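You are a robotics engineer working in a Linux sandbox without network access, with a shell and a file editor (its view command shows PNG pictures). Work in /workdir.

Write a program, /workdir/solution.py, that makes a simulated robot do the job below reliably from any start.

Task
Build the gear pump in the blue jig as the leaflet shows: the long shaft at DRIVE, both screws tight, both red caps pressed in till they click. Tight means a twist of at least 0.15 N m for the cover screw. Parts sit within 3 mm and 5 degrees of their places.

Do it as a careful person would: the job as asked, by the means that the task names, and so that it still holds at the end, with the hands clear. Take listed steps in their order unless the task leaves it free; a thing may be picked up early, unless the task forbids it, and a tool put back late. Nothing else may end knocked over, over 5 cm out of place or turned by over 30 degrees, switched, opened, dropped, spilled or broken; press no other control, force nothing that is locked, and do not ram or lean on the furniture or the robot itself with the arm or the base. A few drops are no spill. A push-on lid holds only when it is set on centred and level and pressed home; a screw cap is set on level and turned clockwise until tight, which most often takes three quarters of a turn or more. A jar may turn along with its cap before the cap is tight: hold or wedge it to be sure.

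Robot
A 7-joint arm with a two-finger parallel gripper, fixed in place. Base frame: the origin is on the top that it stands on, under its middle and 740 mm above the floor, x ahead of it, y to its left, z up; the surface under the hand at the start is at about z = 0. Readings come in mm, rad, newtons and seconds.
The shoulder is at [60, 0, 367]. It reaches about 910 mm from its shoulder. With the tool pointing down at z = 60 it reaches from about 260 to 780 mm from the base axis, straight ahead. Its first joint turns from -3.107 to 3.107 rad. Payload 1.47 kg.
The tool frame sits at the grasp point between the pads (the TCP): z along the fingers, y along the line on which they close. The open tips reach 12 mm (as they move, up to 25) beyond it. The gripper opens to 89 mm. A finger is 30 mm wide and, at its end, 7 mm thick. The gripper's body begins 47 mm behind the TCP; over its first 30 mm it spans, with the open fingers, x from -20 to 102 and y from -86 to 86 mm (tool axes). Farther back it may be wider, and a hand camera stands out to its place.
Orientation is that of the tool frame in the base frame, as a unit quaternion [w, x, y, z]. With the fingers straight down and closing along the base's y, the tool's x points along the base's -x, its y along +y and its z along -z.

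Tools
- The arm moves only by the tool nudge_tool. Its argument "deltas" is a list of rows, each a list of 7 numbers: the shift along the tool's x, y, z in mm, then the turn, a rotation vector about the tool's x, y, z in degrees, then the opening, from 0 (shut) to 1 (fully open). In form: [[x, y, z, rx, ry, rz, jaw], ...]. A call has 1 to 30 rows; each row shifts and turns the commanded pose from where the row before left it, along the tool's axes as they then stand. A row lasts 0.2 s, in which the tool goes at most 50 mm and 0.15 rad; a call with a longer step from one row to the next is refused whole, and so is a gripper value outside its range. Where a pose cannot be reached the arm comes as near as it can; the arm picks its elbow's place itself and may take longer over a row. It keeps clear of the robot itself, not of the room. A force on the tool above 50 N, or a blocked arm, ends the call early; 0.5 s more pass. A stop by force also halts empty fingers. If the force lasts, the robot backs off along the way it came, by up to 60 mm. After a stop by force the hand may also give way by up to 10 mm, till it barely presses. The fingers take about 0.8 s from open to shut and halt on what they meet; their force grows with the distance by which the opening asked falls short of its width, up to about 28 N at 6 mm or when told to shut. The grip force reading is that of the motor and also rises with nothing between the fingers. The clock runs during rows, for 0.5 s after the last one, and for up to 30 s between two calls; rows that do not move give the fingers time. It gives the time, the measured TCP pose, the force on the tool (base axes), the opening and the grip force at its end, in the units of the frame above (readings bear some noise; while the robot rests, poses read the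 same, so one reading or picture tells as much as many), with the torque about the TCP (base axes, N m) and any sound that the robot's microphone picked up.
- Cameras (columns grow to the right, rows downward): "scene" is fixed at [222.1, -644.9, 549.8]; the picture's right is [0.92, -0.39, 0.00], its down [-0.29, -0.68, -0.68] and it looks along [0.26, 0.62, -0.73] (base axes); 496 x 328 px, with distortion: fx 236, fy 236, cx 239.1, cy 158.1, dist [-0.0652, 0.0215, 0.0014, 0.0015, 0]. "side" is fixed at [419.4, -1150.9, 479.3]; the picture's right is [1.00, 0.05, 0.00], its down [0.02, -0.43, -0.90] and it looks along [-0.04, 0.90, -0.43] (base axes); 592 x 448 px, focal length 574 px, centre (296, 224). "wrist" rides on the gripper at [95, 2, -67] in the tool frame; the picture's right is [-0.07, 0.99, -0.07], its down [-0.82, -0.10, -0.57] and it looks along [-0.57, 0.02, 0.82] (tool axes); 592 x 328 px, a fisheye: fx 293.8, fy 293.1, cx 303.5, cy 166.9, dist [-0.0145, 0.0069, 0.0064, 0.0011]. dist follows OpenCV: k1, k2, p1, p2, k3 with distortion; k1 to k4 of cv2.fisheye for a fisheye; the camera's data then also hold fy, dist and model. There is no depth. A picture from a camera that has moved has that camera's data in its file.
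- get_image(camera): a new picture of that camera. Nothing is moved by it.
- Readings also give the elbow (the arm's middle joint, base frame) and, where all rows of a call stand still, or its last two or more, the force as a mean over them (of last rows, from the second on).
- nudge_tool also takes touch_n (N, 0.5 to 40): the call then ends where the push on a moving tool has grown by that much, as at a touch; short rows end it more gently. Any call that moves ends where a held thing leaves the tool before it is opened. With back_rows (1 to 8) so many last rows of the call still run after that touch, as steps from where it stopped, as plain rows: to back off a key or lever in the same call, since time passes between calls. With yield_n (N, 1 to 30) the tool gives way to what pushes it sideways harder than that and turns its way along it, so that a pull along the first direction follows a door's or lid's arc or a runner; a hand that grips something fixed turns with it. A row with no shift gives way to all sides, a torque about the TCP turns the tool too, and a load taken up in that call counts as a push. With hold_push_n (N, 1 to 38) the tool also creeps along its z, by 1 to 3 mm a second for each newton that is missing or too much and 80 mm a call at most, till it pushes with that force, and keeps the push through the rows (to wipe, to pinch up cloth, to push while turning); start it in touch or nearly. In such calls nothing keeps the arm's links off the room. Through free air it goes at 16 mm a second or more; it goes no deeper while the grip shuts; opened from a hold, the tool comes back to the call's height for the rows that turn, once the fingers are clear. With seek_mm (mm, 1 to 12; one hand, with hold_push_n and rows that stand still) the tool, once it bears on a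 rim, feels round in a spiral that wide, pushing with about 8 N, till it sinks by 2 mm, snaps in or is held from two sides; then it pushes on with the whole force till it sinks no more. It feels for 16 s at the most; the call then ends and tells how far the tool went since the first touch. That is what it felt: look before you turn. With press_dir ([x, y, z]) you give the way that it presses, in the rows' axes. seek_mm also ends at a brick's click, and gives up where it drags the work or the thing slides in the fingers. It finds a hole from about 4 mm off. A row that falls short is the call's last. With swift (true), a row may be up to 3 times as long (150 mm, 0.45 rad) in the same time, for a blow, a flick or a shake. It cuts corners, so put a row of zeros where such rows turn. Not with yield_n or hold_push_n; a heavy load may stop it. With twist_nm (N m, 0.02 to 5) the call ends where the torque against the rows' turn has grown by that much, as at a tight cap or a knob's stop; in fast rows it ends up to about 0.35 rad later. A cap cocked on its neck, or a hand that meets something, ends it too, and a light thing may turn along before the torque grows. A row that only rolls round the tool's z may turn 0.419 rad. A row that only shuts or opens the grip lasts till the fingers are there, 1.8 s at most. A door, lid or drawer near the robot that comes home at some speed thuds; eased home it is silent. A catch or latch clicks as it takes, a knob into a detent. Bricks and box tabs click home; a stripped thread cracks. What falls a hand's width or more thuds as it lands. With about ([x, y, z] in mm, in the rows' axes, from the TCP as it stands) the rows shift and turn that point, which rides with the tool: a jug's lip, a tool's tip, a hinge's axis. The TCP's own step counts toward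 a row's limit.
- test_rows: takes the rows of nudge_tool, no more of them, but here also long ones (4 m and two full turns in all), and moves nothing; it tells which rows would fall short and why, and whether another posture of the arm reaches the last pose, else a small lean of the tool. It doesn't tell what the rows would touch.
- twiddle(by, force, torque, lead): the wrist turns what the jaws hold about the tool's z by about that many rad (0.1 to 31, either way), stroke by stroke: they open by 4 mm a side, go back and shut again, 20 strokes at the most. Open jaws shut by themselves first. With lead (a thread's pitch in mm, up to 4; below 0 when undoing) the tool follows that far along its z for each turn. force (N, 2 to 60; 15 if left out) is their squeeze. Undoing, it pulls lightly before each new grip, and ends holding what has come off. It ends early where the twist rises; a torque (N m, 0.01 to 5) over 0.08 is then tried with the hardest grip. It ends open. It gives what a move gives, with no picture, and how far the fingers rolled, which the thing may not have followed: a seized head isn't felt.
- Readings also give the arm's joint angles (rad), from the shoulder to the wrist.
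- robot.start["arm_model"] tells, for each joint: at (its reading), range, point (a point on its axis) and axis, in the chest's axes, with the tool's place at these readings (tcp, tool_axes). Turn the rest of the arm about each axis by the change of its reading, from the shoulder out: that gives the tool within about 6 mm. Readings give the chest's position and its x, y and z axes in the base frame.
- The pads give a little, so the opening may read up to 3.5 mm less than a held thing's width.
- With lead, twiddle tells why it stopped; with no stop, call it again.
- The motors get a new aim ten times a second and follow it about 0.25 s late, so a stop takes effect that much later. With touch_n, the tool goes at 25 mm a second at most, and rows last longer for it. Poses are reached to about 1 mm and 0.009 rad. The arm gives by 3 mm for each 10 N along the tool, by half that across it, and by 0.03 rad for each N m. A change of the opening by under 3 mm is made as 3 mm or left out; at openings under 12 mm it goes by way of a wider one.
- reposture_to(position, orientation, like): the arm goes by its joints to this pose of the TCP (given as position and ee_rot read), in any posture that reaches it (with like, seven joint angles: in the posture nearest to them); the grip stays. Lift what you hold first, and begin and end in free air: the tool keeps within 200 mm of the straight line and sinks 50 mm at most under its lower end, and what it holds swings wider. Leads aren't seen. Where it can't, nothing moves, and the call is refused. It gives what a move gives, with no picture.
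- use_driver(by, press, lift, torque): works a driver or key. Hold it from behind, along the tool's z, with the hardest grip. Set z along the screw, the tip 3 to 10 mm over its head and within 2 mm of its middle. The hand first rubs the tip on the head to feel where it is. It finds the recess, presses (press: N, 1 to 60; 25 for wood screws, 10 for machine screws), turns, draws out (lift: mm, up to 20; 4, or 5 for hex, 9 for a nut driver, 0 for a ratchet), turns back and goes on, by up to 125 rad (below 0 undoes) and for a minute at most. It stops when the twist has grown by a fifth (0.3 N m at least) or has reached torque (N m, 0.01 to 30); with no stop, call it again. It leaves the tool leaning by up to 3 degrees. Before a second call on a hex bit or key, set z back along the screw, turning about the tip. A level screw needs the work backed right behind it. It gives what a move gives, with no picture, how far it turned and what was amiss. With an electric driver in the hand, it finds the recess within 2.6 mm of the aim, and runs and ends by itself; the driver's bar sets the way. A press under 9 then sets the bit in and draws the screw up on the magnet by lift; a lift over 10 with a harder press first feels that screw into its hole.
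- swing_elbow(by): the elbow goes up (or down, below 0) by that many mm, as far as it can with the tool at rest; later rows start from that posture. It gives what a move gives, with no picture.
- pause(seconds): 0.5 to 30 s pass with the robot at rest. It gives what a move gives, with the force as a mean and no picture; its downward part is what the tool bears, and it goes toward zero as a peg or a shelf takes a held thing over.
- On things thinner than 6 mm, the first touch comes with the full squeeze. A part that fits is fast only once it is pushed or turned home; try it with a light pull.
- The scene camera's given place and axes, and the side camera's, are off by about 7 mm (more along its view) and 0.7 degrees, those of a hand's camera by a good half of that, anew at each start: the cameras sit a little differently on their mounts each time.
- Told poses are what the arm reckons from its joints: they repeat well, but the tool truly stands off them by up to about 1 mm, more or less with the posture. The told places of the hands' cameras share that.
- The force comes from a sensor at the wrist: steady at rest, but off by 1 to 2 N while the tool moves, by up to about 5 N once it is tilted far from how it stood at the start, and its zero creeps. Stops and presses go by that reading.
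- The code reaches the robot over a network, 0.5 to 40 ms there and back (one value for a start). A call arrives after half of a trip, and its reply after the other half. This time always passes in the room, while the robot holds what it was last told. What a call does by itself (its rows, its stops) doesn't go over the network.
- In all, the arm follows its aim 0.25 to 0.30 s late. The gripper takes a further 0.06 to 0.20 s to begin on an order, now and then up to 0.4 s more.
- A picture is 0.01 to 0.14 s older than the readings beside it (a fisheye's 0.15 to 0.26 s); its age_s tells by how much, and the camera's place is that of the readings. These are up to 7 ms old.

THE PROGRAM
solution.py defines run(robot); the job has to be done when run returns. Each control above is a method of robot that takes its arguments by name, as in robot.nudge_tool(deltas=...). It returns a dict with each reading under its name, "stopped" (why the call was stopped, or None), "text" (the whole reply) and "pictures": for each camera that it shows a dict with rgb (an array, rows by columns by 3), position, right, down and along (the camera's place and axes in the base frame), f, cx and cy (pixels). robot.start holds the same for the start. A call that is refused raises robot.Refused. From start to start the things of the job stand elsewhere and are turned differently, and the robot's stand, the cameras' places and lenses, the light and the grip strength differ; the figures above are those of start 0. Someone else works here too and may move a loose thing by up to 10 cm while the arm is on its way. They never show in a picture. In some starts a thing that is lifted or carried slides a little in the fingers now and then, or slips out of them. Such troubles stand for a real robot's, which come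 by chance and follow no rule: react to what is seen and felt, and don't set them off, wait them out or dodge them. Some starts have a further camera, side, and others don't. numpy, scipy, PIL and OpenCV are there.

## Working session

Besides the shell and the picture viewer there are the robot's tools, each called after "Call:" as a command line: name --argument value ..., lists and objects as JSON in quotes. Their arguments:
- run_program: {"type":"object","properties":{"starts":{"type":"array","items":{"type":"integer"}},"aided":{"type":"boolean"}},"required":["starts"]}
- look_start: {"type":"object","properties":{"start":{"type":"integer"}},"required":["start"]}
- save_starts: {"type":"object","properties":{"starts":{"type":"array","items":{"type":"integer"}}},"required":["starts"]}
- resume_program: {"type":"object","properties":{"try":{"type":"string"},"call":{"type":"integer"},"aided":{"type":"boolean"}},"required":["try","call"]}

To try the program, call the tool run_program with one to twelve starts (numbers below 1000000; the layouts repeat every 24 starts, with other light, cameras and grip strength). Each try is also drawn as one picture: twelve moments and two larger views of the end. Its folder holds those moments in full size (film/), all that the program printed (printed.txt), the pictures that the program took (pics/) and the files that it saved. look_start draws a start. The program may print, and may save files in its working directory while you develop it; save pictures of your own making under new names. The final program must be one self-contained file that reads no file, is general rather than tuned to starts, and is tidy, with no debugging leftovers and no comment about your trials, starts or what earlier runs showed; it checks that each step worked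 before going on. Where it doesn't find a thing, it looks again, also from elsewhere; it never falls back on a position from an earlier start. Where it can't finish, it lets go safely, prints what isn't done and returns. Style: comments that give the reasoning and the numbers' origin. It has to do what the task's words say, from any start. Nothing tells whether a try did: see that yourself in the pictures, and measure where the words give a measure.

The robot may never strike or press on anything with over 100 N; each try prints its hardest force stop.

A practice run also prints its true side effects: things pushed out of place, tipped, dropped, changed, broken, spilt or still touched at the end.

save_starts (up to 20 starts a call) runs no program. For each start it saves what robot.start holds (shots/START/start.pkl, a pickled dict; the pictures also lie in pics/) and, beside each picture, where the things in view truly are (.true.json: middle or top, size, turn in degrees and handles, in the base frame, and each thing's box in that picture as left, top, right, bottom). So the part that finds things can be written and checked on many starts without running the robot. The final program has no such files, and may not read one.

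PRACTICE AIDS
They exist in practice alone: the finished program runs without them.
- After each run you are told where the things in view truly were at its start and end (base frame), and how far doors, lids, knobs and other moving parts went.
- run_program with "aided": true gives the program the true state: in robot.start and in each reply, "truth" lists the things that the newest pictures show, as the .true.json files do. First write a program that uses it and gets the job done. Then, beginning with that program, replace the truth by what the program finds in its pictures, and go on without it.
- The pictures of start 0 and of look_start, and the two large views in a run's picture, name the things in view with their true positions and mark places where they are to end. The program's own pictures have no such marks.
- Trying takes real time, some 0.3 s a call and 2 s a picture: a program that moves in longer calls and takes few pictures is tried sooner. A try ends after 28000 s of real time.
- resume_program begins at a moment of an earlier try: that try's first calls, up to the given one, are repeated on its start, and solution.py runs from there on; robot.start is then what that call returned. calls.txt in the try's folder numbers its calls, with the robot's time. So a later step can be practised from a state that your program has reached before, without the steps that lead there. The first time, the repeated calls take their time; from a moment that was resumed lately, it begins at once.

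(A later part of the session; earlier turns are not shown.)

```bash
cd /workdir && wc -l src/*.py && cat build.py && cat src/03_robot.py
```

```text
   152 src/01_geometry.py
   199 src/02_parts.py
   392 src/03_robot.py
   267 src/04_camera.py
   186 src/05_search.py
   195 src/06_bench.py
   256 src/07_looking.py
   342 src/08_grips.py
   454 src/09_hand.py
   243 src/10_job.py
  2686 total
import glob,sys
src=''.join(open(f).read() for f in sorted(glob.glob('/workdir/src/[0-9]*.py'))).rstrip()+'\n'
open('/workdir/main.py','w').write(src)
if len(sys.argv)>1:
    open('/workdir/solution.py','w').write(src+(''.join('\n\n'+open(f).read() for f in sys.argv[1:] if f!='final')))
# ---------------------------------------------------------------------------------------------
# The robot's shape and the room around it
# ---------------------------------------------------------------------------------------------

def tip_reach(opening):
    """How far the fingertips stand beyond the TCP: they swing on 55 mm links, from 12 to 25 mm."""
    return np.sqrt(55 ** 2 - (np.asarray(opening) / 2 - 9.5) ** 2) - 30


def both_sides(*blocks):
    points = np.vstack(blocks)
    return np.vstack([points, points * [1, -1, 1]])


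def finger_points(opening):
    """The fingers in the tool frame: 30 wide, 7 thick at the end and 13 farther up, first along a rib."""
    inner, tip = opening / 2, tip_reach(opening)
    return both_sides(block((-15, 15), (inner, inner + 7), (tip - 7, tip), 4),
                      block((-8, 8), (inner + 10, inner + 13), (tip - 8, tip - 8), 4),
                      block((-15, 15), (inner, inner + 13), (tip - 35, tip - 14), 7))


# Gripper body, connector box, camera with its bracket, and wrist, as measured in side pictures.
HAND_BODY = np.vstack([block((-27, 27), (-50, 50), (-47, -75), 14),
                       block((-37, 37), (-52, 52), (-90, -150), 18),
                       block((-55, -30), (-20, 20), (-85, -125), 13),
                       block((75, 110), (-18, 18), (-62, -105), 12),
                       block((40, 70), (-10, 10), (-95, -135), 15)]
                      + [circle(0, 0, z, 47, 14) for z in range(-165, -290, -20)])
WRIST_LENGTH = 247      # from the TCP back to the level of the sixth joint (arm_model)
WRIST_REACH = 712       # that point's reach from the shoulder, less 10 mm to keep the elbow bent


def body_points(opening):
    inner, tip = opening / 2, tip_reach(opening)
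    return np.vstack([HAND_BODY,
                      both_sides(block((-18, 18), (inner + 2, inner + 18), (tip - 52, tip - 38), 12),
                                 block((-15, 15), (inner + 18, inner + 44), (-65, tip - 58), 14))])


class Chain:
    """Kinematics of the arm, from robot.start["arm_model"]. Works on stacks of postures."""
    SPARE = np.array([0.08, 0.08, 0.08, 0.16, 0.08, 0.08, 0.08])    # the robot shuns the joints' ends, most the elbow's

    def __init__(self, start, tool):
        model = start["arm_model"]
        chest = rigid(start["chest position"], np.array(start["chest axes"]).T)
        self.rest = np.array(model["at"])
        self.low, self.high = np.array(model["range"]).T
        self.points = place(chest, model["point"])
        self.axes = unit(np.array(model["axis"]) @ chest[:3, :3].T)
        self.skews = [np.cross(np.eye(3), axis) for axis in self.axes]
        self.tool = tool
        self.shoulder = self.points[0]

    def forward(self, postures):
        """The tool's pose, and a point and the axis of each joint."""
        angles = np.atleast_2d(postures) - self.rest
        pose = np.tile(np.eye(4), (len(angles), 1, 1))
        points, axes = [], []
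        for angle, centre, axis, skew in zip(angles.T, self.points, self.axes, self.skews):
            points.append(point(pose, *centre))
            axes.append(pose[:, :3, :3] @ axis)
            step = np.tile(np.eye(4), (len(angles), 1, 1))
            angle = angle[:, None, None]
            step[:, :3, :3] += np.sin(angle) * skew + (1 - np.cos(angle)) * (skew @ skew)
            step[:, :3, 3] = centre - step[:, :3, :3] @ centre
            pose = pose @ step
        return pose @ self.tool, np.stack(points, 1), np.stack(axes, 1)

    def follow(self, goals, postures, rounds=25):
        """Damped least squares from the given postures. Also tells which ones got there."""
        postures = np.array(np.atleast_2d(postures), float)
        scale = 300     # mm that count as much as one rad
        for left in range(rounds, 0, -1):
            pose, points, axes = self.forward(postures)
            turn = goals[..., :3, :3] @ np.swapaxes(pose[:, :3, :3], 1, 2)
            error = np.c_[(goals[..., :3, 3] - pose[:, :3, 3]) / scale,
                          Rotation.from_matrix(turn).as_rotvec()][..., None]
            columns = np.concatenate([np.cross(axes, pose[:, None, :3, 3] - points) / scale, axes], 2)
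            jacobian = np.swapaxes(columns, 1, 2)
            # The spare joint keeps the elbow up; the last rounds only close the error.
            drift = np.zeros(postures.shape + (1,))
            drift[:, 2, 0] = -0.3 * postures[:, 2] * (left > 10)
            gain = columns @ inverse(jacobian @ columns + 1e-3 * np.eye(6))
            step = (gain @ (error - jacobian @ drift) + drift)[..., 0]
            step *= np.minimum(1, 0.4 / (np.abs(step).max(1, keepdims=True) + 1e-9))
            postures = np.clip(postures + step, self.low + self.SPARE, self.high - self.SPARE)
        return postures, np.linalg.norm(error[..., 0], axis=1) * scale < 1

    def solve(self, goal):
        """Postures that reach the goal, the plainest first."""
        base = np.radians(bearing(point(goal, z=-WRIST_LENGTH) - self.shoulder))
        seeds = [[base, 0.3, 0, 1.8, forearm, 1.2, roll] for forearm in (-1, 0, 1) for roll in (-2, 0, 2)]
        postures, there = self.follow(goal, seeds, 40)
        postures = postures[there & (np.abs(postures[:, 2]) < 0.6)]
        return postures[np.argsort(np.abs(postures[:, [2, 4, 6]]) @ [1, 0.3, 0.1])]

    def forearm_points(self, postures):
        """The underside of the wrist and the forearm, a tube of 58 mm radius."""
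        joints = self.forward(postures)[1]
        share = np.linspace(0, 1, 7)[:, None]
        centres = np.concatenate([joints[:, 5:6] + share * (joints[:, 3:4] - joints[:, 5:6]),
                                  (joints[:, 5:6] + joints[:, 6:7]) / 2], 1)
        bowl = np.vstack([circle(0, 0, -10, 57, 8), circle(0, 0, -45, 37, 8), [[0, 0, -58]]])
        return (centres[:, :, None] + bowl).reshape(len(joints), -1, 3)


# The robot's own stand, as measured in pictures: a plate, the height from which it overhangs its
# round foot, a post on it and the arm's first link.
STAND_PLATE = rectangle(-140, 139, -131, 220, 102)
OVERHANG = 70
STAND = [STAND_PLATE, circle(0, 0, 103, 120), circle(-105, 175, 900, 50), circle(60, 0, 420, 70)]


class HeightMap:
    """Everything on the bench stands on it, so one height for each square millimetre will do.

    An obstacle is a set of points: their hull in plan, as high as the highest of them. A pose that
    clears the map can also be reached and left straight from above, unless a height is given below
    which things may go in under the stand's plate. Things not yet found may stand up to the unseen height.
    """
    CORNER = np.array([-500, -1100])
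    SIZE = (2200, 1700)

    def __init__(self, table, obstacles, under=-np.inf, unseen=-np.inf):
        self.table, self.under, self.unseen = table, under, unseen
        self.obstacles = sorted(obstacles, key=lambda points: points[:, 2].max())
        self.heights = np.array([table] + [points[:, 2].max() for points in self.obstacles])
        self.layers, self.spaces = {}, {}

    def layer(self, margin):
        """The number of the height in each cell, with every obstacle grown sideways by the margin."""
        if margin not in self.layers:
            self.layers[margin] = np.zeros(self.SIZE, np.uint8)
            rim = circle(0, 0, 0, max(margin - 0.5, 0), 12)[:, :2]      # drawing adds half a cell
            for number, points in enumerate(self.obstacles, 1):
                grown = (points[:, None, :2] + rim - self.CORNER).reshape(-1, 2)
                hull = cv2.convexHull(np.round(grown * 16).astype(np.int32))
                cv2.fillConvexPoly(self.layers[margin], hull, number, shift=4)
        return self.layers[margin]

    def above(self, points, margin, under=-np.inf):
        cells = np.round(points[..., :2] - self.CORNER).astype(np.int32)
        rows, columns = cells[..., 1].clip(0, self.SIZE[0] - 1), cells[..., 0].clip(0, self.SIZE[1] - 1)
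        heights = self.heights[self.layer(margin)[rows, columns]]
        sheltered = (heights == STAND_PLATE[0, 2]) & (points[..., 2] < max(self.under, under))
        return points[..., 2] - np.where(sheltered, self.table, heights)

    def headroom(self, points, margin):
        return self.above(points, margin).min(-1)

    def space(self, points, height):
        """The level distance from each point to the nearest thing that rises above that height."""
        if height not in self.spaces:
            free = (self.heights <= height).astype(np.uint8)[self.layer(0)]
            self.spaces[height] = cv2.distanceTransform(free, cv2.DIST_L2, 5)
        return View.sample(self.spaces[height], points[..., :2] - self.CORNER)

    def hides(self, points, eye):
        """Which points cannot be seen from the eye."""
        rays = points[..., None, :] + np.arange(3, 130, 4)[:, None] * unit(eye - points)[..., None, :]
        return self.above(rays, 0, OVERHANG).min(-1) < 0


# ---------------------------------------------------------------------------------------------
# Moving the arm
# ---------------------------------------------------------------------------------------------

class Arm:
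    """The robot's controls, in terms of poses."""
    MARGIN = 12         # kept all round on the way from place to place
    SAG = 12            # kept in addition under a held part, which may slide down in the fingers
    LIFT = 70           # from where it works, the hand must be able to rise by so much

    def __init__(self, robot):
        self.robot = robot
        self.sounds = ""
        self.zero = np.zeros((2, 3))    # the force and the torque that the wrist reads in free air
        self.take(robot.start)
        self.chain = Chain(robot.start, self.pose)
        self.opening = self.width       # the opening last asked for
        self.load = np.zeros((0, 3))    # points of the held part, in the tool frame
        self.favour = 0                 # the hand's preferred turn; it changes so that no attempt repeats a failed one
        self.snags = []                 # poses at which a grip came to nothing

    def take(self, reply):
        w, x, y, z = reply["ee_rot"]
        self.pose = rigid(reply["position"], Rotation.from_quat([x, y, z, w]).as_matrix())
        self.posture = np.array(reply["joint angles"])
        self.force, self.torque = np.array([reply["contact_force"], reply["wrist_torque"]]) - self.zero
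        self.width = reply["width"]
        self.stopped = reply.get("stopped") or ""
        self.sounds += " ".join(line for line in reply.get("text", "").splitlines() if line.startswith("heard"))

    @property
    def height(self):
        return self.pose[2, 3]

    def heard_click(self):
        return "snap" in self.sounds or "click" in self.sounds

    def row(self, motion=(0, 0, 0, 0, 0, 0), opening=None):
        opening = self.opening if opening is None else opening
        jaw = min(1.0, (opening + 0.5) / 89.3) if opening > 0 else 0.0   # from the width readings
        return [float(value) for value in motion] + [float(jaw)]

    def run(self, rows, **options):
        """Runs the rows, 30 to a call. Returns why they were stopped, or ""."""
        for first in range(0, len(rows), 30):
            self.take(self.robot.nudge_tool(deltas=rows[first:first + 30], **options))
            self.check_load()
            if self.stopped:
                break
        return self.stopped

    def check_load(self):
        if len(self.load) and ("left the tool" in self.stopped or self.width < 3):
            self.load = self.load[:0]
            raise Setback("the part slipped out of the fingers")

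    def rows_through(self, poses):
        return [self.row(untwist(inverse(a) @ b)) for a, b in zip(poses, poses[1:])]

    def line(self, start, goal, step):
        """Rows for a straight move; 8 degrees a row is just under the 0.15 rad allowed."""
        motion = untwist(inverse(start) @ goal)
        count = int(max(1, np.ceil(np.linalg.norm(motion[:3]) / step), np.ceil(np.linalg.norm(motion[3:]) / 8)))
        return self.rows_through(between(start, goal, count))

    def move(self, *goals, step=40, **options):
        """Straight lines through the goals. A still row at each lets the lagging arm catch up."""
        rows = []
        for start, goal in zip((self.pose,) + goals, goals):
            rows += self.line(start, goal, step) + [self.row()]
        return self.run(rows, **options)

    def glide(self, *goals):
        """Through the goals without a halt."""
        self.run([row for start, goal in zip((self.pose,) + goals, goals) for row in self.line(start, goal, 40)]
                 + [self.row()])

    def settle(self, goal):
        """Takes out what a move fell short by. Steps under 0.4 mm are lost in the joints."""
        for _ in range(2):
            error = untwist(inverse(self.pose) @ goal)
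            if np.linalg.norm(point(goal)[:2] - point(self.pose)[:2]) > 0.4 or np.abs(error[3:]).max() > 0.5:
                self.move(goal)

    def feel(self, goal, step=2.5, force=3):
        """Creeps toward the goal and tells whether something was touched on the way.

        3 N is above the 1 to 2 N by which the reading is off in motion.
        """
        return bool(self.move(goal, step=step, touch_n=force))

    def steady_force(self):
        """The force at rest, which is steady to 0.3 N."""
        self.run(3 * [self.row()])
        return self.force

    def tare(self):
        """To be called in free air. The wrist's zero creeps, and shifts by up to 8 N as the hand tilts."""
        self.zero = self.zero + [self.force, self.torque]
        self.force, self.torque = np.zeros((2, 3))

    def give(self, force):
        """How the tool shifts and turns (base axes) under a force.

        The stated 3 mm for 10 N along the tool and half that across, plus the joints' own give;
        their stiffness (N m per rad) is fitted to pose readings under load.
        """
        pose, points, axes = (values[0] for values in self.chain.forward(self.posture))
        levers = np.cross(axes, point(pose) - points)
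        angles = levers @ force / 1000 / [1700, 1450, 700, 580, 1300, 1900, 800]
        along = self.pose[:3, 2]
        return np.array([angles @ levers + 0.15 * (force + along * (along @ force)), np.degrees(angles @ axes)])

    def press(self, force, floor, until=lambda: False):
        """Pushes straight down, harder step by step, till the tool is at the floor or sinks no more.

        Left to itself the arm would give sideways and cock the part, so that is made up for.
        Returns the tool's lowest height.
        """
        start, sunk = self.pose, 1
        for _ in range(16):
            if self.height < floor or until() or (self.force[2] > force - 2.5 and sunk < 0.3):
                break
            drift = [(point(start) - point(self.pose)) * [1, 1, 0], untwist(start @ inverse(self.pose))[3:]]
            before = self.height
            self.ease(0.7 * np.array(drift) - self.give([0, 0, min(self.force[2] + 8, force)] - self.force))
            sunk = before - self.height
            if self.stopped:
                break
            if sunk > 2 and self.force[2] < 1 and self.height > floor:      # it has come free, so the next stop is felt for
                self.feel(raised(start, floor - 1.5 - start[2, 3]), step=3)
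        lowest = self.height
        if self.force[2] > 5:
            self.ease(self.give(self.force))
        return lowest

    def ease(self, motion):
        half = self.row((motion @ self.pose[:3, :3]).ravel() / 2)
        self.run([half, half, self.row()])

    def jaws(self, opening):
        self.opening = opening
        if opening > 0:
            self.load = self.load[:0]
        self.run([self.row()])

    def outline(self, poses, opening):
        hand = place(poses, np.vstack([finger_points(opening), body_points(opening)]))
        return np.concatenate([hand, place(poses, self.load) - [0, 0, self.SAG]], -2)

    def headroom(self, room, poses, opening):
        """The least height of the hand and its load over what lies within the margin."""
        return room.headroom(self.outline(poses, opening), self.MARGIN)

    def within_reach(self, poses):
        return np.linalg.norm(point(poses, z=-WRIST_LENGTH) - self.chain.shoulder, axis=-1) < WRIST_REACH

    def posture_for(self, room, goal, lift=0):
        """A posture that reaches the goal clear of the room, or None.

        For a plan, the hand must also be able to rise by the lift, with 0.2 rad to spare in each joint.
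        The last joint is let off: a level hand with its camera on top always brings it near its end.
        """
        if not self.within_reach(goal):
            return None
        for posture in self.chain.solve(goal)[:3]:
            if room.headroom(self.chain.forearm_points(posture), 0)[0] > (10 if lift else 5):
                both, there = self.chain.follow(raised(goal, np.array([0, lift])), [posture, posture], 12)
                spare = np.minimum(both - self.chain.low, self.chain.high - both)
                if not lift or (there.all() and (spare > 6 * [0.2] + [0.1 if goal[2, 2] > -0.75 else 0.2]).all()):
                    return posture
        return None

    def route(self, room, goal, posture, opening):
        """The lowest way that clears the room: up, across by the joints, and down.

        Returns the poses of the way up, and the poses and postures of the way across.
        """
        ends = np.stack([self.pose, goal])
        start, end = ends = raised(ends, np.maximum(0, self.MARGIN - self.headroom(room, ends, opening)))
        for level in np.arange(ends[:, 2, 3].min(), 560, 15):
            tops = raised(ends, np.maximum(0, level - ends[:, 2, 3]))
            both, there = self.chain.follow(tops, [self.posture, posture], 12)
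            postures = np.linspace(*both, 41)
            across = self.chain.forward(postures)[0]
            # Where a joint runs out on the way up, the hand comes as near as it can.
            across[[0, -1]] = np.where(there[:, None, None], tops, across[[0, -1]])
            way = np.concatenate([between(start, across[0], 5), across, between(across[-1], end, 5)])
            forearm = self.chain.forearm_points(postures[1:])
            clear = (room.above(forearm, 0) > 3) | (forearm[..., 2] > 300)      # up there is only the robot itself
            if (clear.all() and self.headroom(room, way, opening).min() > self.MARGIN - 2
                    and self.outline(across, opening)[..., 2].min() > room.unseen + self.MARGIN - 2):
                return (start, across[0]), across, postures
        raise NoWay("no clear way was found for the arm")

    def travel(self, room, goal, opening, like=None):
        """Goes to a goal in free air, in a posture like the given one. On the way the jaws take the opening."""
        posture = self.posture_for(room, goal) if like is None else self.chain.follow(goal, like)[0][0]
        if posture is None:
            raise NoWay("the arm cannot reach the pose")
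        up, across, postures = self.route(room, goal, posture, max(self.width, opening))
        if up[-1][2, 3] > self.height + 1:
            self.glide(*up)
        # Over a short way the straight line is as good as the joints' own.
        short = np.abs(postures[-1] - self.posture).max() < 0.6
        if short or not self.cross(across, postures):
            self.opening = opening
            self.move(*[across[-1]] * bool(short), goal)
        if np.abs(untwist(inverse(self.pose) @ goal)).max() > 4:
            raise Setback(f"the arm did not get to its pose ({self.stopped})")
        self.tare()

    def cross(self, poses, postures):
        """Goes by the joints; a way that bulges too much for one call is halved. Returns why it was stopped, or ""."""
        x, y, z, w = Rotation.from_matrix(poses[-1, :3, :3]).as_quat().tolist()
        try:
            self.take(self.robot.reposture_to(position=point(poses[-1]).tolist(), orientation=[w, x, y, z],
                                              like=postures[-1].tolist()))
        except self.robot.Refused:
            half = len(poses) // 2
            if half < 5:
                return self.move(poses[-1])
            return self.cross(poses[:half + 1], postures[:half + 1]) or self.cross(poses[half:], postures[half:])
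        self.check_load()
        return self.stopped
```

```bash
cd /workdir && cat src/08_grips.py
```

```text
# ---------------------------------------------------------------------------------------------
# Choosing grips
# ---------------------------------------------------------------------------------------------
# A grip is the tool's pose in the part's frame. Costs are rough marks for risk; only their order
# matters.

LEANS = (-92, 38)       # beyond these the wrist or the camera comes down onto the bench
RELEASE = 7             # the jaws let go by opening this much wider than the part

Hold = namedtuple("Hold", "width grips costs fit_to_insert")
# Short is how far above its goal a part may be let go; step is the one whose seat the goal is, if any.
Goals = namedtuple("Goals", "poses costs short step")
Move = namedtuple("Move", "pose grip width opening goal short step")


def lean_of(pose):
    return np.degrees(np.arctan2(-pose[..., 2, 0], -pose[..., 2, 2]))


def on_pad(grips, width, points, rim=-1.0):
    """Which points of the part lie within the fingers' outline, grown by the rim. Pads are inset by 1 mm."""
    local = place(inverse(grips), points)
    depth = tip_reach(width) - local[..., 2]
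    return (np.abs(local[..., 0]) < 15 + min(rim, 2.5 * rim)) & (depth > -rim) & (depth < 35)


def slab_holds(kind):
    """Across the width, with the fingers' lowest corner at a height above the underside."""
    along, lean, height = combinations((0, 8, -8, 15, -15, 22, -22, 29, -29), range(-49, 36, 7), (1.5, 4, 8, 12))
    grips = (shift(along, 0, height + 15 * np.abs(np.sin(np.radians(lean)))) @ facing(0, lean)
             @ shift(0, 0, -tip_reach(54)))
    flank = block((-36, 36), (0, 0), (1, kind.length - 1), 2)
    touched = on_pad(grips, 54, flank)
    count = touched.sum(1) + 1e-9
    costs = 80 / count + np.abs(touched @ flank[:, 0] / count) / 6 + (height < 2)
    return [Hold(54, grips[count > 20], costs[count > 20], True)]


@functools.lru_cache
def flank_holds(kind, lying):
    """Across a round section, at any angle to the axis. A standing part is taken no lower than at its widest."""
    holds = []
    lowest = 0 if lying else kind.sections[:, 2].argmax()
    for low, high, radius in kind.sections[:1] if kind is KEY else kind.sections[lowest:]:
        anchors = np.arange(high - 7, low + 5, -12) if high - low > 20 else [(low + high) / 2]
        widest = 154 if lying else 49
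        anchor, lean, aside, depth = combinations(anchors, range(-widest, widest + 1, 7), range(-12, 13, 2), range(-3, 12))
        width = 2 * radius
        grips = shift(0, 0, anchor) @ facing(0, lean) @ shift(-aside, 0, depth - tip_reach(width))
        # The pads must reach past the widest line: by 1.5 mm, or on a gear to the next teeth. More is better.
        line = block((0, 0), (0, 0), (low + 0.7, high - 0.7), 0.5)
        covered = np.array([on_pad(grips, width, line + [past, 0, 0]) & on_pad(grips, width, line - [past, 0, 0])
                            for past in (5 if radius > 12 else 1.5) + np.arange(4)])
        touched, contact = covered[0], covered.mean((0, 2)) * (high - low - 1.4) + 1e-9
        good = (place(inverse(grips), kind.skin)[..., 2] > -35).all(1)      # clear of the gripper's body
        for start, end, wider in kind.sections[kind.sections[:, 2] > radius]:
            out = np.sqrt(wider ** 2 - radius ** 2)
            good &= ~on_pad(grips, width, block((-out, out), (0, 0), (start, end), 3), 1 + wider / 6).any(1)
        off_centre = np.abs((place(inverse(grips), line)[..., 0] * touched).sum(1)) / (touched.sum(1) + 1e-9)
        firm = good & (touched.mean(1) * (high - low - 1.4) > 4.4)
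        holds.append(Hold(width, grips[firm], (14 / contact + off_centre / 10)[firm], high == kind.length or kind is KEY))
        # A pinch with the pads' corners is enough to bring a light part to where it lies better.
        pinched = on_pad(grips, width, line).mean(1) * (high - low - 1.4)
        slight = good & ~firm & (pinched > 2)
        if lying and kind in (DOWEL, SCREW, CAP):
            holds.append(Hold(width, grips[slight], 6 + 14 / pinched[slight], False))
    return holds


def end_holds(kind, tilt):
    """A part that lies flat, by its two ends. The pads must come down to within a millimetre of its axis."""
    lean, aside, depth = combinations(range(-63, 36, 7), range(-13, 14), range(10))
    level = shift(0, 0, kind.length / 2) @ spin("y", -tilt)
    grips = level @ facing([[90], [-90]], lean) @ shift(-aside, 0, depth - tip_reach(kind.length))
    good = on_pad(grips, kind.length, level[:3, 2] + [[0, 0, 0], [0, 0, kind.length]]).all(-1)
    costs = 2 + 3 / (depth + 0.5) + 4 / (15 - np.abs(aside))
    return [Hold(kind.length, grips[good], np.tile(costs, (2, 1))[good], False)]


def handle_holds():
    """The standing key, its handle high up the pads, so that it has far to slide. Far out the hand has to lean."""
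    lean = np.arange(-38, 25, 2)
    return [Hold(18, shift(0, 0, Key.HANDLE) @ facing(90, lean) @ shift(0, 0, 3), np.abs(lean) / 10, True)]


def holds_for(kind, tilt):
    if isinstance(kind, Slab):
        return slab_holds(kind)
    if kind is KEY:
        return flank_holds(kind, True) if tilt > 20 else handle_holds()
    return flank_holds(kind, tilt > 20) + (end_holds(kind, tilt) if abs(tilt - 90) < 8 else [])


class Planner:
    """Finds poses for the hand that clear the room and that the arm can take."""
    PLAYS = {5: 0, 3.5: 0.5, 2.5: 1.5, 1.6: 3.5}    # room on either side of a finger, and its cost
    ALONG_ROD = np.linspace([1, 0], [0, 1], 11)     # points along a rod, as shares of its two ends
    # The shut fingertips shove with their long or their short edge on the bench. For each, half the size of their
    # section at a lying part's height, and the hands that lay it along x.
    BLADES = {(15, 6): facing(0) @ spin("x", [0, 16, -16, 30, -30, 44, -44]), (7, 6): facing(90, [-22, -38, -55, 22, 36])}

    def __init__(self, arm, room):
        self.arm, self.room = arm, room
        # Fingers keep 1.5 mm over things, but only 0.7 over the bench top, which they can feel for.
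        # Under the stand's plate the hand needs room to lift a little.
        self.low = HeightMap(room.table - 0.8, room.obstacles, under=OVERHANG - 13)
        self.reached = {}

    def awkwardness(self, tools):
        shoulder = self.arm.chain.shoulder
        turn = wrap(heading_of(tools) - bearing(shoulder - point(tools)) - self.arm.favour)
        lean = lean_of(tools)
        wrist = point(tools, z=-WRIST_LENGTH) - shoulder
        cramp = np.maximum(0, 260 - np.linalg.norm(wrist[..., :2], axis=-1))
        strain = np.maximum(0, np.linalg.norm(wrist, axis=-1) + 15 - WRIST_REACH)
        # Within 25 mm and 30 degrees of a grip that failed, a pose is shunned; after two failures it is barred.
        snagged = sum((np.linalg.norm(point(tools) - point(snag), axis=-1) < 25)
                      * ramp((tools * snag)[..., :3, :3].sum((-2, -1)), 2.73, 2.95) for snag in self.arm.snags)
        allowed = (lean > LEANS[0]) & (lean < LEANS[1]) & (snagged < 1.5) & self.arm.within_reach(tools)
        costs = np.abs(turn) / 150 + np.abs(lean) / 30 + cramp / 60 + strain / 15 + 3 * snagged
        return np.where(allowed, costs, np.inf)

    def reaches(self, tool, roughly=False):
        """Whether the arm can work there. To save time a no also holds for poses close by, and roughly so does a yes."""
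        key = tuple(np.round(np.r_[point(tool) / 40, tool[:3, :3].ravel() * 20]))
        if key not in self.reached or (self.reached[key] and not roughly):
            self.reached[key] = self.arm.posture_for(self.room, tool, Arm.LIFT) is not None
        return self.reached[key]

    def finger_room(self, tools, opening, play):
        return self.low.headroom(place(tools, finger_points(opening)), play) - 1.5

    def body_room(self, tools, opening, play=5):
        return self.room.above(place(tools, body_points(opening)), play + 3, self.low.under).min(-1) - play - 1

    def picks(self, kind, start, goal, to_insert):
        """Ways to take the part that clear the room, the best first: (number, pose, grip, width, opening)."""
        tilt = tilt_of(start)
        holds, slab = holds_for(kind, tilt), isinstance(kind, Slab)
        poses = [start]
        if kind.reversible and tilt > 20:
            poses.append(start @ shift(0, 0, kind.length) @ spin("x", 180))
        families, rows = [], []
        for pose, (number, hold) in itertools.product(poses, enumerate(holds)):
            if 20 < tilt < 160 and not slab:
                # A round flank can also be taken with the hand tipped sideways, away from something tall.
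                sideways = (0, 11, -11) if hold.width < 19 else (0,)
                rolls = bearing(-pose[2, :3]) + sum(combinations((0, 180), sideways))
            else:
                rolls = range(0, 360, 180 if slab or kind is KEY else 9)
            for roll in rolls if hold.fit_to_insert or not to_insert else []:
                tools = pose @ spin("z", roll) @ hold.grips
                lean = lean_of(goal @ spin("z", roll) @ hold.grips)
                tipped = np.abs(tools[:, 2, 1])
                costs = hold.costs + 1.2 * self.awkwardness(tools) + np.abs(lean) / 60 + 12 * tipped
                usable = np.isfinite(costs) & (tipped < (0.7 if slab else 0.2)) & (lean > LEANS[0]) & (lean < LEANS[1])
                tips = rectangle(-15, 15, -hold.width / 2 - 8, hold.width / 2 + 8, tip_reach(hold.width))
                usable = np.flatnonzero(usable & (self.low.headroom(place(tools, tips), 1.6) > 1.4))
                for play, extra in self.PLAYS.items():
                    rows.append(np.float32([costs[usable] + extra, np.full(len(usable), len(families)), usable]).T)
                    families.append((pose, roll, number, play))
        rows = np.vstack(rows)
        rows = rows[np.argsort(rows[:, 0])[:150000], 1:].astype(int)
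        for first in range(0, len(rows), 800):
            chunk = rows[first:first + 800]
            found = {}
            for family in np.unique(chunk[:, 0]):
                pose, roll, number, play = families[family]
                width = holds[number].width
                opening = max(width + 2 * play, 12.5)       # narrower openings go by way of wider ones
                ranks = np.flatnonzero(chunk[:, 0] == family)
                grips = spin("z", roll) @ holds[number].grips[chunk[ranks, 1]]
                for room in (lambda tools: self.finger_room(tools, opening, play),
                             lambda tools: self.finger_room(tools, width, play),
                             lambda tools: self.body_room(tools, opening, play)):
                    clear = room(pose @ grips) >= 0
                    ranks, grips = ranks[clear], grips[clear]
                # Only on the idler, whose teeth must mesh, does it matter from which side it is taken.
                side = roll % Gear.period if kind is IDLER_GEAR else 0
                found.update({rank: ((number, chunk[rank, 1], side), pose, grip, width, opening)
                              for rank, grip in zip(ranks, grips)})
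            yield from (found[rank] for rank in sorted(found))

    def placing(self, grip, width, goals):
        """The best of the goals for this grip and how far above it the fingers must stop, or None."""
        tools = goals.poses @ grip
        costs = goals.costs + self.awkwardness(tools)
        usable = np.flatnonzero(np.isfinite(costs))
        usable = usable[self.finger_room(tools[usable], width, 1.6) >= -goals.short]
        options = []
        for play, extra in self.PLAYS.items() if len(usable) else []:
            short = -np.min([np.zeros(len(usable)), self.body_room(tools[usable], width + RELEASE, play)]
                            + [self.finger_room(tools[usable], width + wider, play) for wider in (0, RELEASE)], 0)
            options += [(costs[k] + extra + gap / 4, k, gap) for k, gap in zip(usable, short) if gap <= goals.short]
        return next(((goals.poses[k], gap) for _, k, gap in sorted(options) if self.reaches(raised(tools[k], gap))), None)

    def move(self, seen, goals):
        """The best way to take the part and bring it to one of the goals, or None."""
        hopeless = set()
        for number, pose, grip, width, opening in self.picks(seen.kind, seen.pose, goals.poses[0], bool(goals.step)):
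            if number not in hopeless and self.reaches(pose @ grip, roughly=True):
                placing = self.placing(grip, width, goals)
                if not placing:
                    hopeless.add(number)
                elif self.reaches(pose @ grip):
                    return Move(pose, grip, width, opening, *placing, goals.step)
        return None

    def touch(self, target):
        """A pose in which the shut fingertips rest on the target point."""
        heading, aside = combinations(range(0, 360, 10), (0, 4, -4, 8, -8))
        tools = shift(*target) @ facing(heading) @ shift(aside, 0, -tip_reach(0))
        options = [(self.awkwardness(tools[k]) + abs(aside[k]) / 4 + extra, k) for play, extra in self.PLAYS.items()
                   for k in np.flatnonzero((self.finger_room(tools, 0, play) > -2) & (self.body_room(tools, 0) > 0))]
        for _, k in sorted(options):
            if self.reaches(tools[k]):
                return tools[k]
        raise NoWay("the fingers cannot get at the part")

    def stroke(self, head, grip, width):
        """The widest clockwise stroke of the key in a screw's head: the key's first yaw, and the angle."""
        yaws = np.arange(0, 360, 15)
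        handiest = yaws[np.argsort(self.awkwardness(shift(*head) @ spin("z", yaws) @ grip))[:13]]
        for angle, middle in itertools.product((240, 180, 120, 60), handiest):
            first = middle + angle / 2 + 15
            tools = shift(*head) @ spin("z", first - np.arange(-10, angle + 41, 10)) @ grip
            posture = self.arm.posture_for(self.room, tools[0], 40) if self.body_room(tools, width).min() > 5 else None
            for tool in tools if posture is not None else []:
                posture, there = self.arm.chain.follow(tool, posture, 6)
                if not there[0] or self.room.headroom(self.arm.chain.forearm_points(posture), 0)[0] < 10:
                    posture = None
                    break
            if posture is not None:
                return first, angle
        raise NoWay("there is no room to turn the screw")

    def handiness(self, spots, frame):
        """A mark for places on the bench: room for the fingers and the hand, at an easy distance from the shoulder."""
        distance = np.linalg.norm(spots[..., :2] - self.arm.chain.shoulder[:2], axis=-1)
        merit = -np.maximum(0, np.abs(distance - 430) - 70) / 4
        # Beyond the wrist's reach the hand has to lean, and 100 mm farther out it cannot get behind a part.
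        merit -= 0.75 * np.maximum(0, distance - WRIST_REACH) + 3 * np.maximum(0, distance - WRIST_REACH - 100)
        # The bench ends 225 mm before the jig, and round parts roll.
        merit -= 3 * np.maximum(0, -130 - (spots - point(frame)) @ frame[:3, 1])
        return merit + sum(np.minimum(self.room.space(spots, frame[2, 3] + height), enough)
                           for height, enough in ((1, 75), (90, 100)))

    def free_spots(self, frame, count=3):
        """The handiest places near the jig."""
        spots = place(frame, block((-260, 420), (-170, 170), (0, 0), 10))
        merit = self.handiness(spots, frame) - np.linalg.norm(spots - point(frame), axis=1) / 30
        for _ in range(count):
            best = spots[merit.argmax()]
            merit[np.linalg.norm(spots - best, axis=1) < 70] = -np.inf
            yield best

    def rake(self, seen, frame):
        """A stroke of the shut fingers that shoves the part to a handier place: its first and last pose."""
        crowded = Planner(self.arm, HeightMap(self.room.table, self.room.obstacles + seen.kind.obstacles(seen.pose)))
        options = []
        for heading, (half, slants) in itertools.product(heading_of(frame) + np.arange(0, 180, 15), self.BLADES.items()):
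            paths, poses, gains, before = self.strokes(seen, frame, heading, half)
            for side, slant in itertools.product((0, 180), slants):
                hand = spin("z", heading + side) @ slant
                points = place(hand, finger_points(0))
                hand = shift(*-points[points[:, 2] < points[:, 2].min() + 5, :2].mean(0), -points[:, 2].min()) @ hand
                # The fingers land as close before the part as they can.
                firsts = np.maximum(0, before[:, None] - [2, 4, 7])
                tools = shift(*np.moveaxis(np.take_along_axis(paths, firsts[..., None], 1), -1, 0)) @ hand
                lands = self.arm.within_reach(tools)
                lands[lands] = crowded.finger_room(tools[lands], 0, 2.5) > 0
                lands[lands] = self.body_room(tools[lands], 0, 2.5) > 0
                for k in np.flatnonzero(lands.any(1))[:12]:
                    first = firsts[k, lands[k].argmax()]
                    tools = shift(*paths[k, first:].T) @ hand
                    clear = (self.finger_room(tools, 0, 2.5) > 0) & (self.body_room(tools, 0, 2.5) > 0)
                    won = gains[k, first:] * np.cumprod(clear & self.arm.within_reach(tools))
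                    if won.max() > 1:
                        cost = 3 * self.awkwardness(tools[0]) + 12 * abs(hand[2, 1]) - half[0] / 2 - won.max()
                        options.append((cost, tools[0], tools[won.argmax()], poses[k, first + won.argmax()]))
        # Of the best few that end differently, one after which the fingers fit round the part with ease comes first.
        strokes, ends = [], []
        for cost, start, stop, pose in sorted(options, key=lambda option: option[0]):
            end = place(pose, seen.kind.skin)
            if (np.isfinite(cost) and len(ends) < 12 and all(np.abs(end - other).max() > 12 for other in ends)
                    and self.reaches(start) and self.reaches(stop)):
                if any(opening > width + 4.9 and self.reaches(part @ grip)
                       for _, part, grip, width, opening in self.picks(seen.kind, pose, pose, False)):
                    return start, stop
                strokes.append((start, stop))
                ends.append(end)
        if not strokes:
            self.arm.snags.clear()      # with nothing else left, what has failed gets another chance
            raise NoWay("the fingers can neither take the part nor shove it")
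        return strokes[0]

    def strokes(self, seen, frame, heading, half):
        """Paths for a blade of that heading and half size, the most promising first.

        Also returns the part's pose and the gain after each step, and the step at which the part is met.
        """
        rod, radii = seen.kind.rod(seen.pose, len(self.ALONG_ROD))
        rod[:, 2] = seen.spot[2, 3] + 1.2
        reach = np.linalg.norm(rod[1] - rod[0]) / 2 + max(half)
        way, aside = combinations(range(0, 360, 15), np.arange(-reach, reach + 1, 2.5))
        paths = place(shift(*rod.mean(0)) @ spin("z", heading + way) @ shift(0, aside, 0),
                      block((-reach - radii.max() - 21, 80), (0, 0), (0, 0), 3))
        rods, met = self.shoved(rod, radii, paths, spin("z", heading)[:3, :2], np.array(half))
        # Where it lies now it cannot be taken, so any other place is worth a little.
        gains = ((self.handiness(rods, frame) - self.handiness(rod, frame)).mean(-1)
                 + 2.5 * np.minimum(np.linalg.norm(rods - rod, axis=-1).mean(-1), 12) - 10)
        jammed = self.low.headroom(self.ALONG_ROD @ rods, round(radii.mean() - 2)) < 0
        # A stroke should also do if it comes a little to either side.
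        gains = met * cv2.blur(gains * np.cumprod(~(jammed & met), 1), (1, 3))
        order = np.argsort(-gains.max(1))[:np.sum(gains.max(1) > 1)]
        starts, ends = np.moveaxis(rods[order], 2, 0)
        poses = (shift(*np.moveaxis(starts, -1, 0)) @ spin("z", bearing(ends - starts) - bearing(rod[1] - rod[0]))
                 @ shift(*-rod[0]) @ seen.pose)
        return paths[order], poses, gains[order], met[order].argmax(1)

    def shoved(self, rod, radii, paths, axes, half):
        """Where the rod's ends get to as a box goes along each path, and whether it is pushed just then.

        The rod drags on its two ends. The box has those axes and half sizes.
        """
        rods, length, history = np.tile(rod, (len(paths), 1, 1)), np.linalg.norm(rod[1] - rod[0]), []
        ahead, around, each = unit(paths[:, -1] - paths[:, 0]), circle(0, 0, 0, 2, 4), np.arange(len(paths))
        for middle in np.swapaxes(paths, 0, 1):
            gaps = self.ALONG_ROD @ rods - middle[:, None]
            gaps -= np.clip(gaps @ axes, -half, half) @ axes.T
            depths = np.maximum(0, radii - np.linalg.norm(gaps, axis=-1))
            normal, weights = unit(gaps[each, depths.argmax(1)] + 0.1 * ahead), self.ALONG_ROD[depths.argmax(1), :, None]
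            # Within 37 degrees of head-on, the rod sticks to the fingers instead of glancing off.
            push = np.where((normal * ahead).sum(1, keepdims=True) > 0.8, ahead, normal) * depths.max(1, keepdims=True)
            rods = rods + weights / (weights ** 2).sum(1, keepdims=True) * push[:, None]
            rods = rods.mean(1, keepdims=True) + unit(rods - rods[:, ::-1]) * length / 2
            # Where the rod meets a wall, it slides along it.
            space = self.low.space((self.ALONG_ROD @ rods)[:, :, None] + around, rod[0, 2])
            sunk = np.clip(radii[:, None] - space.mean(2, keepdims=True), 0, 1.5)
            rods = rods + self.ALONG_ROD.T @ (unit(space @ around) * sunk) / np.maximum(1, self.ALONG_ROD.T @ (sunk > 0))
            history.append((rods, depths.any(1)))
        return [np.stack(values, 1) for values in zip(*history)]
```

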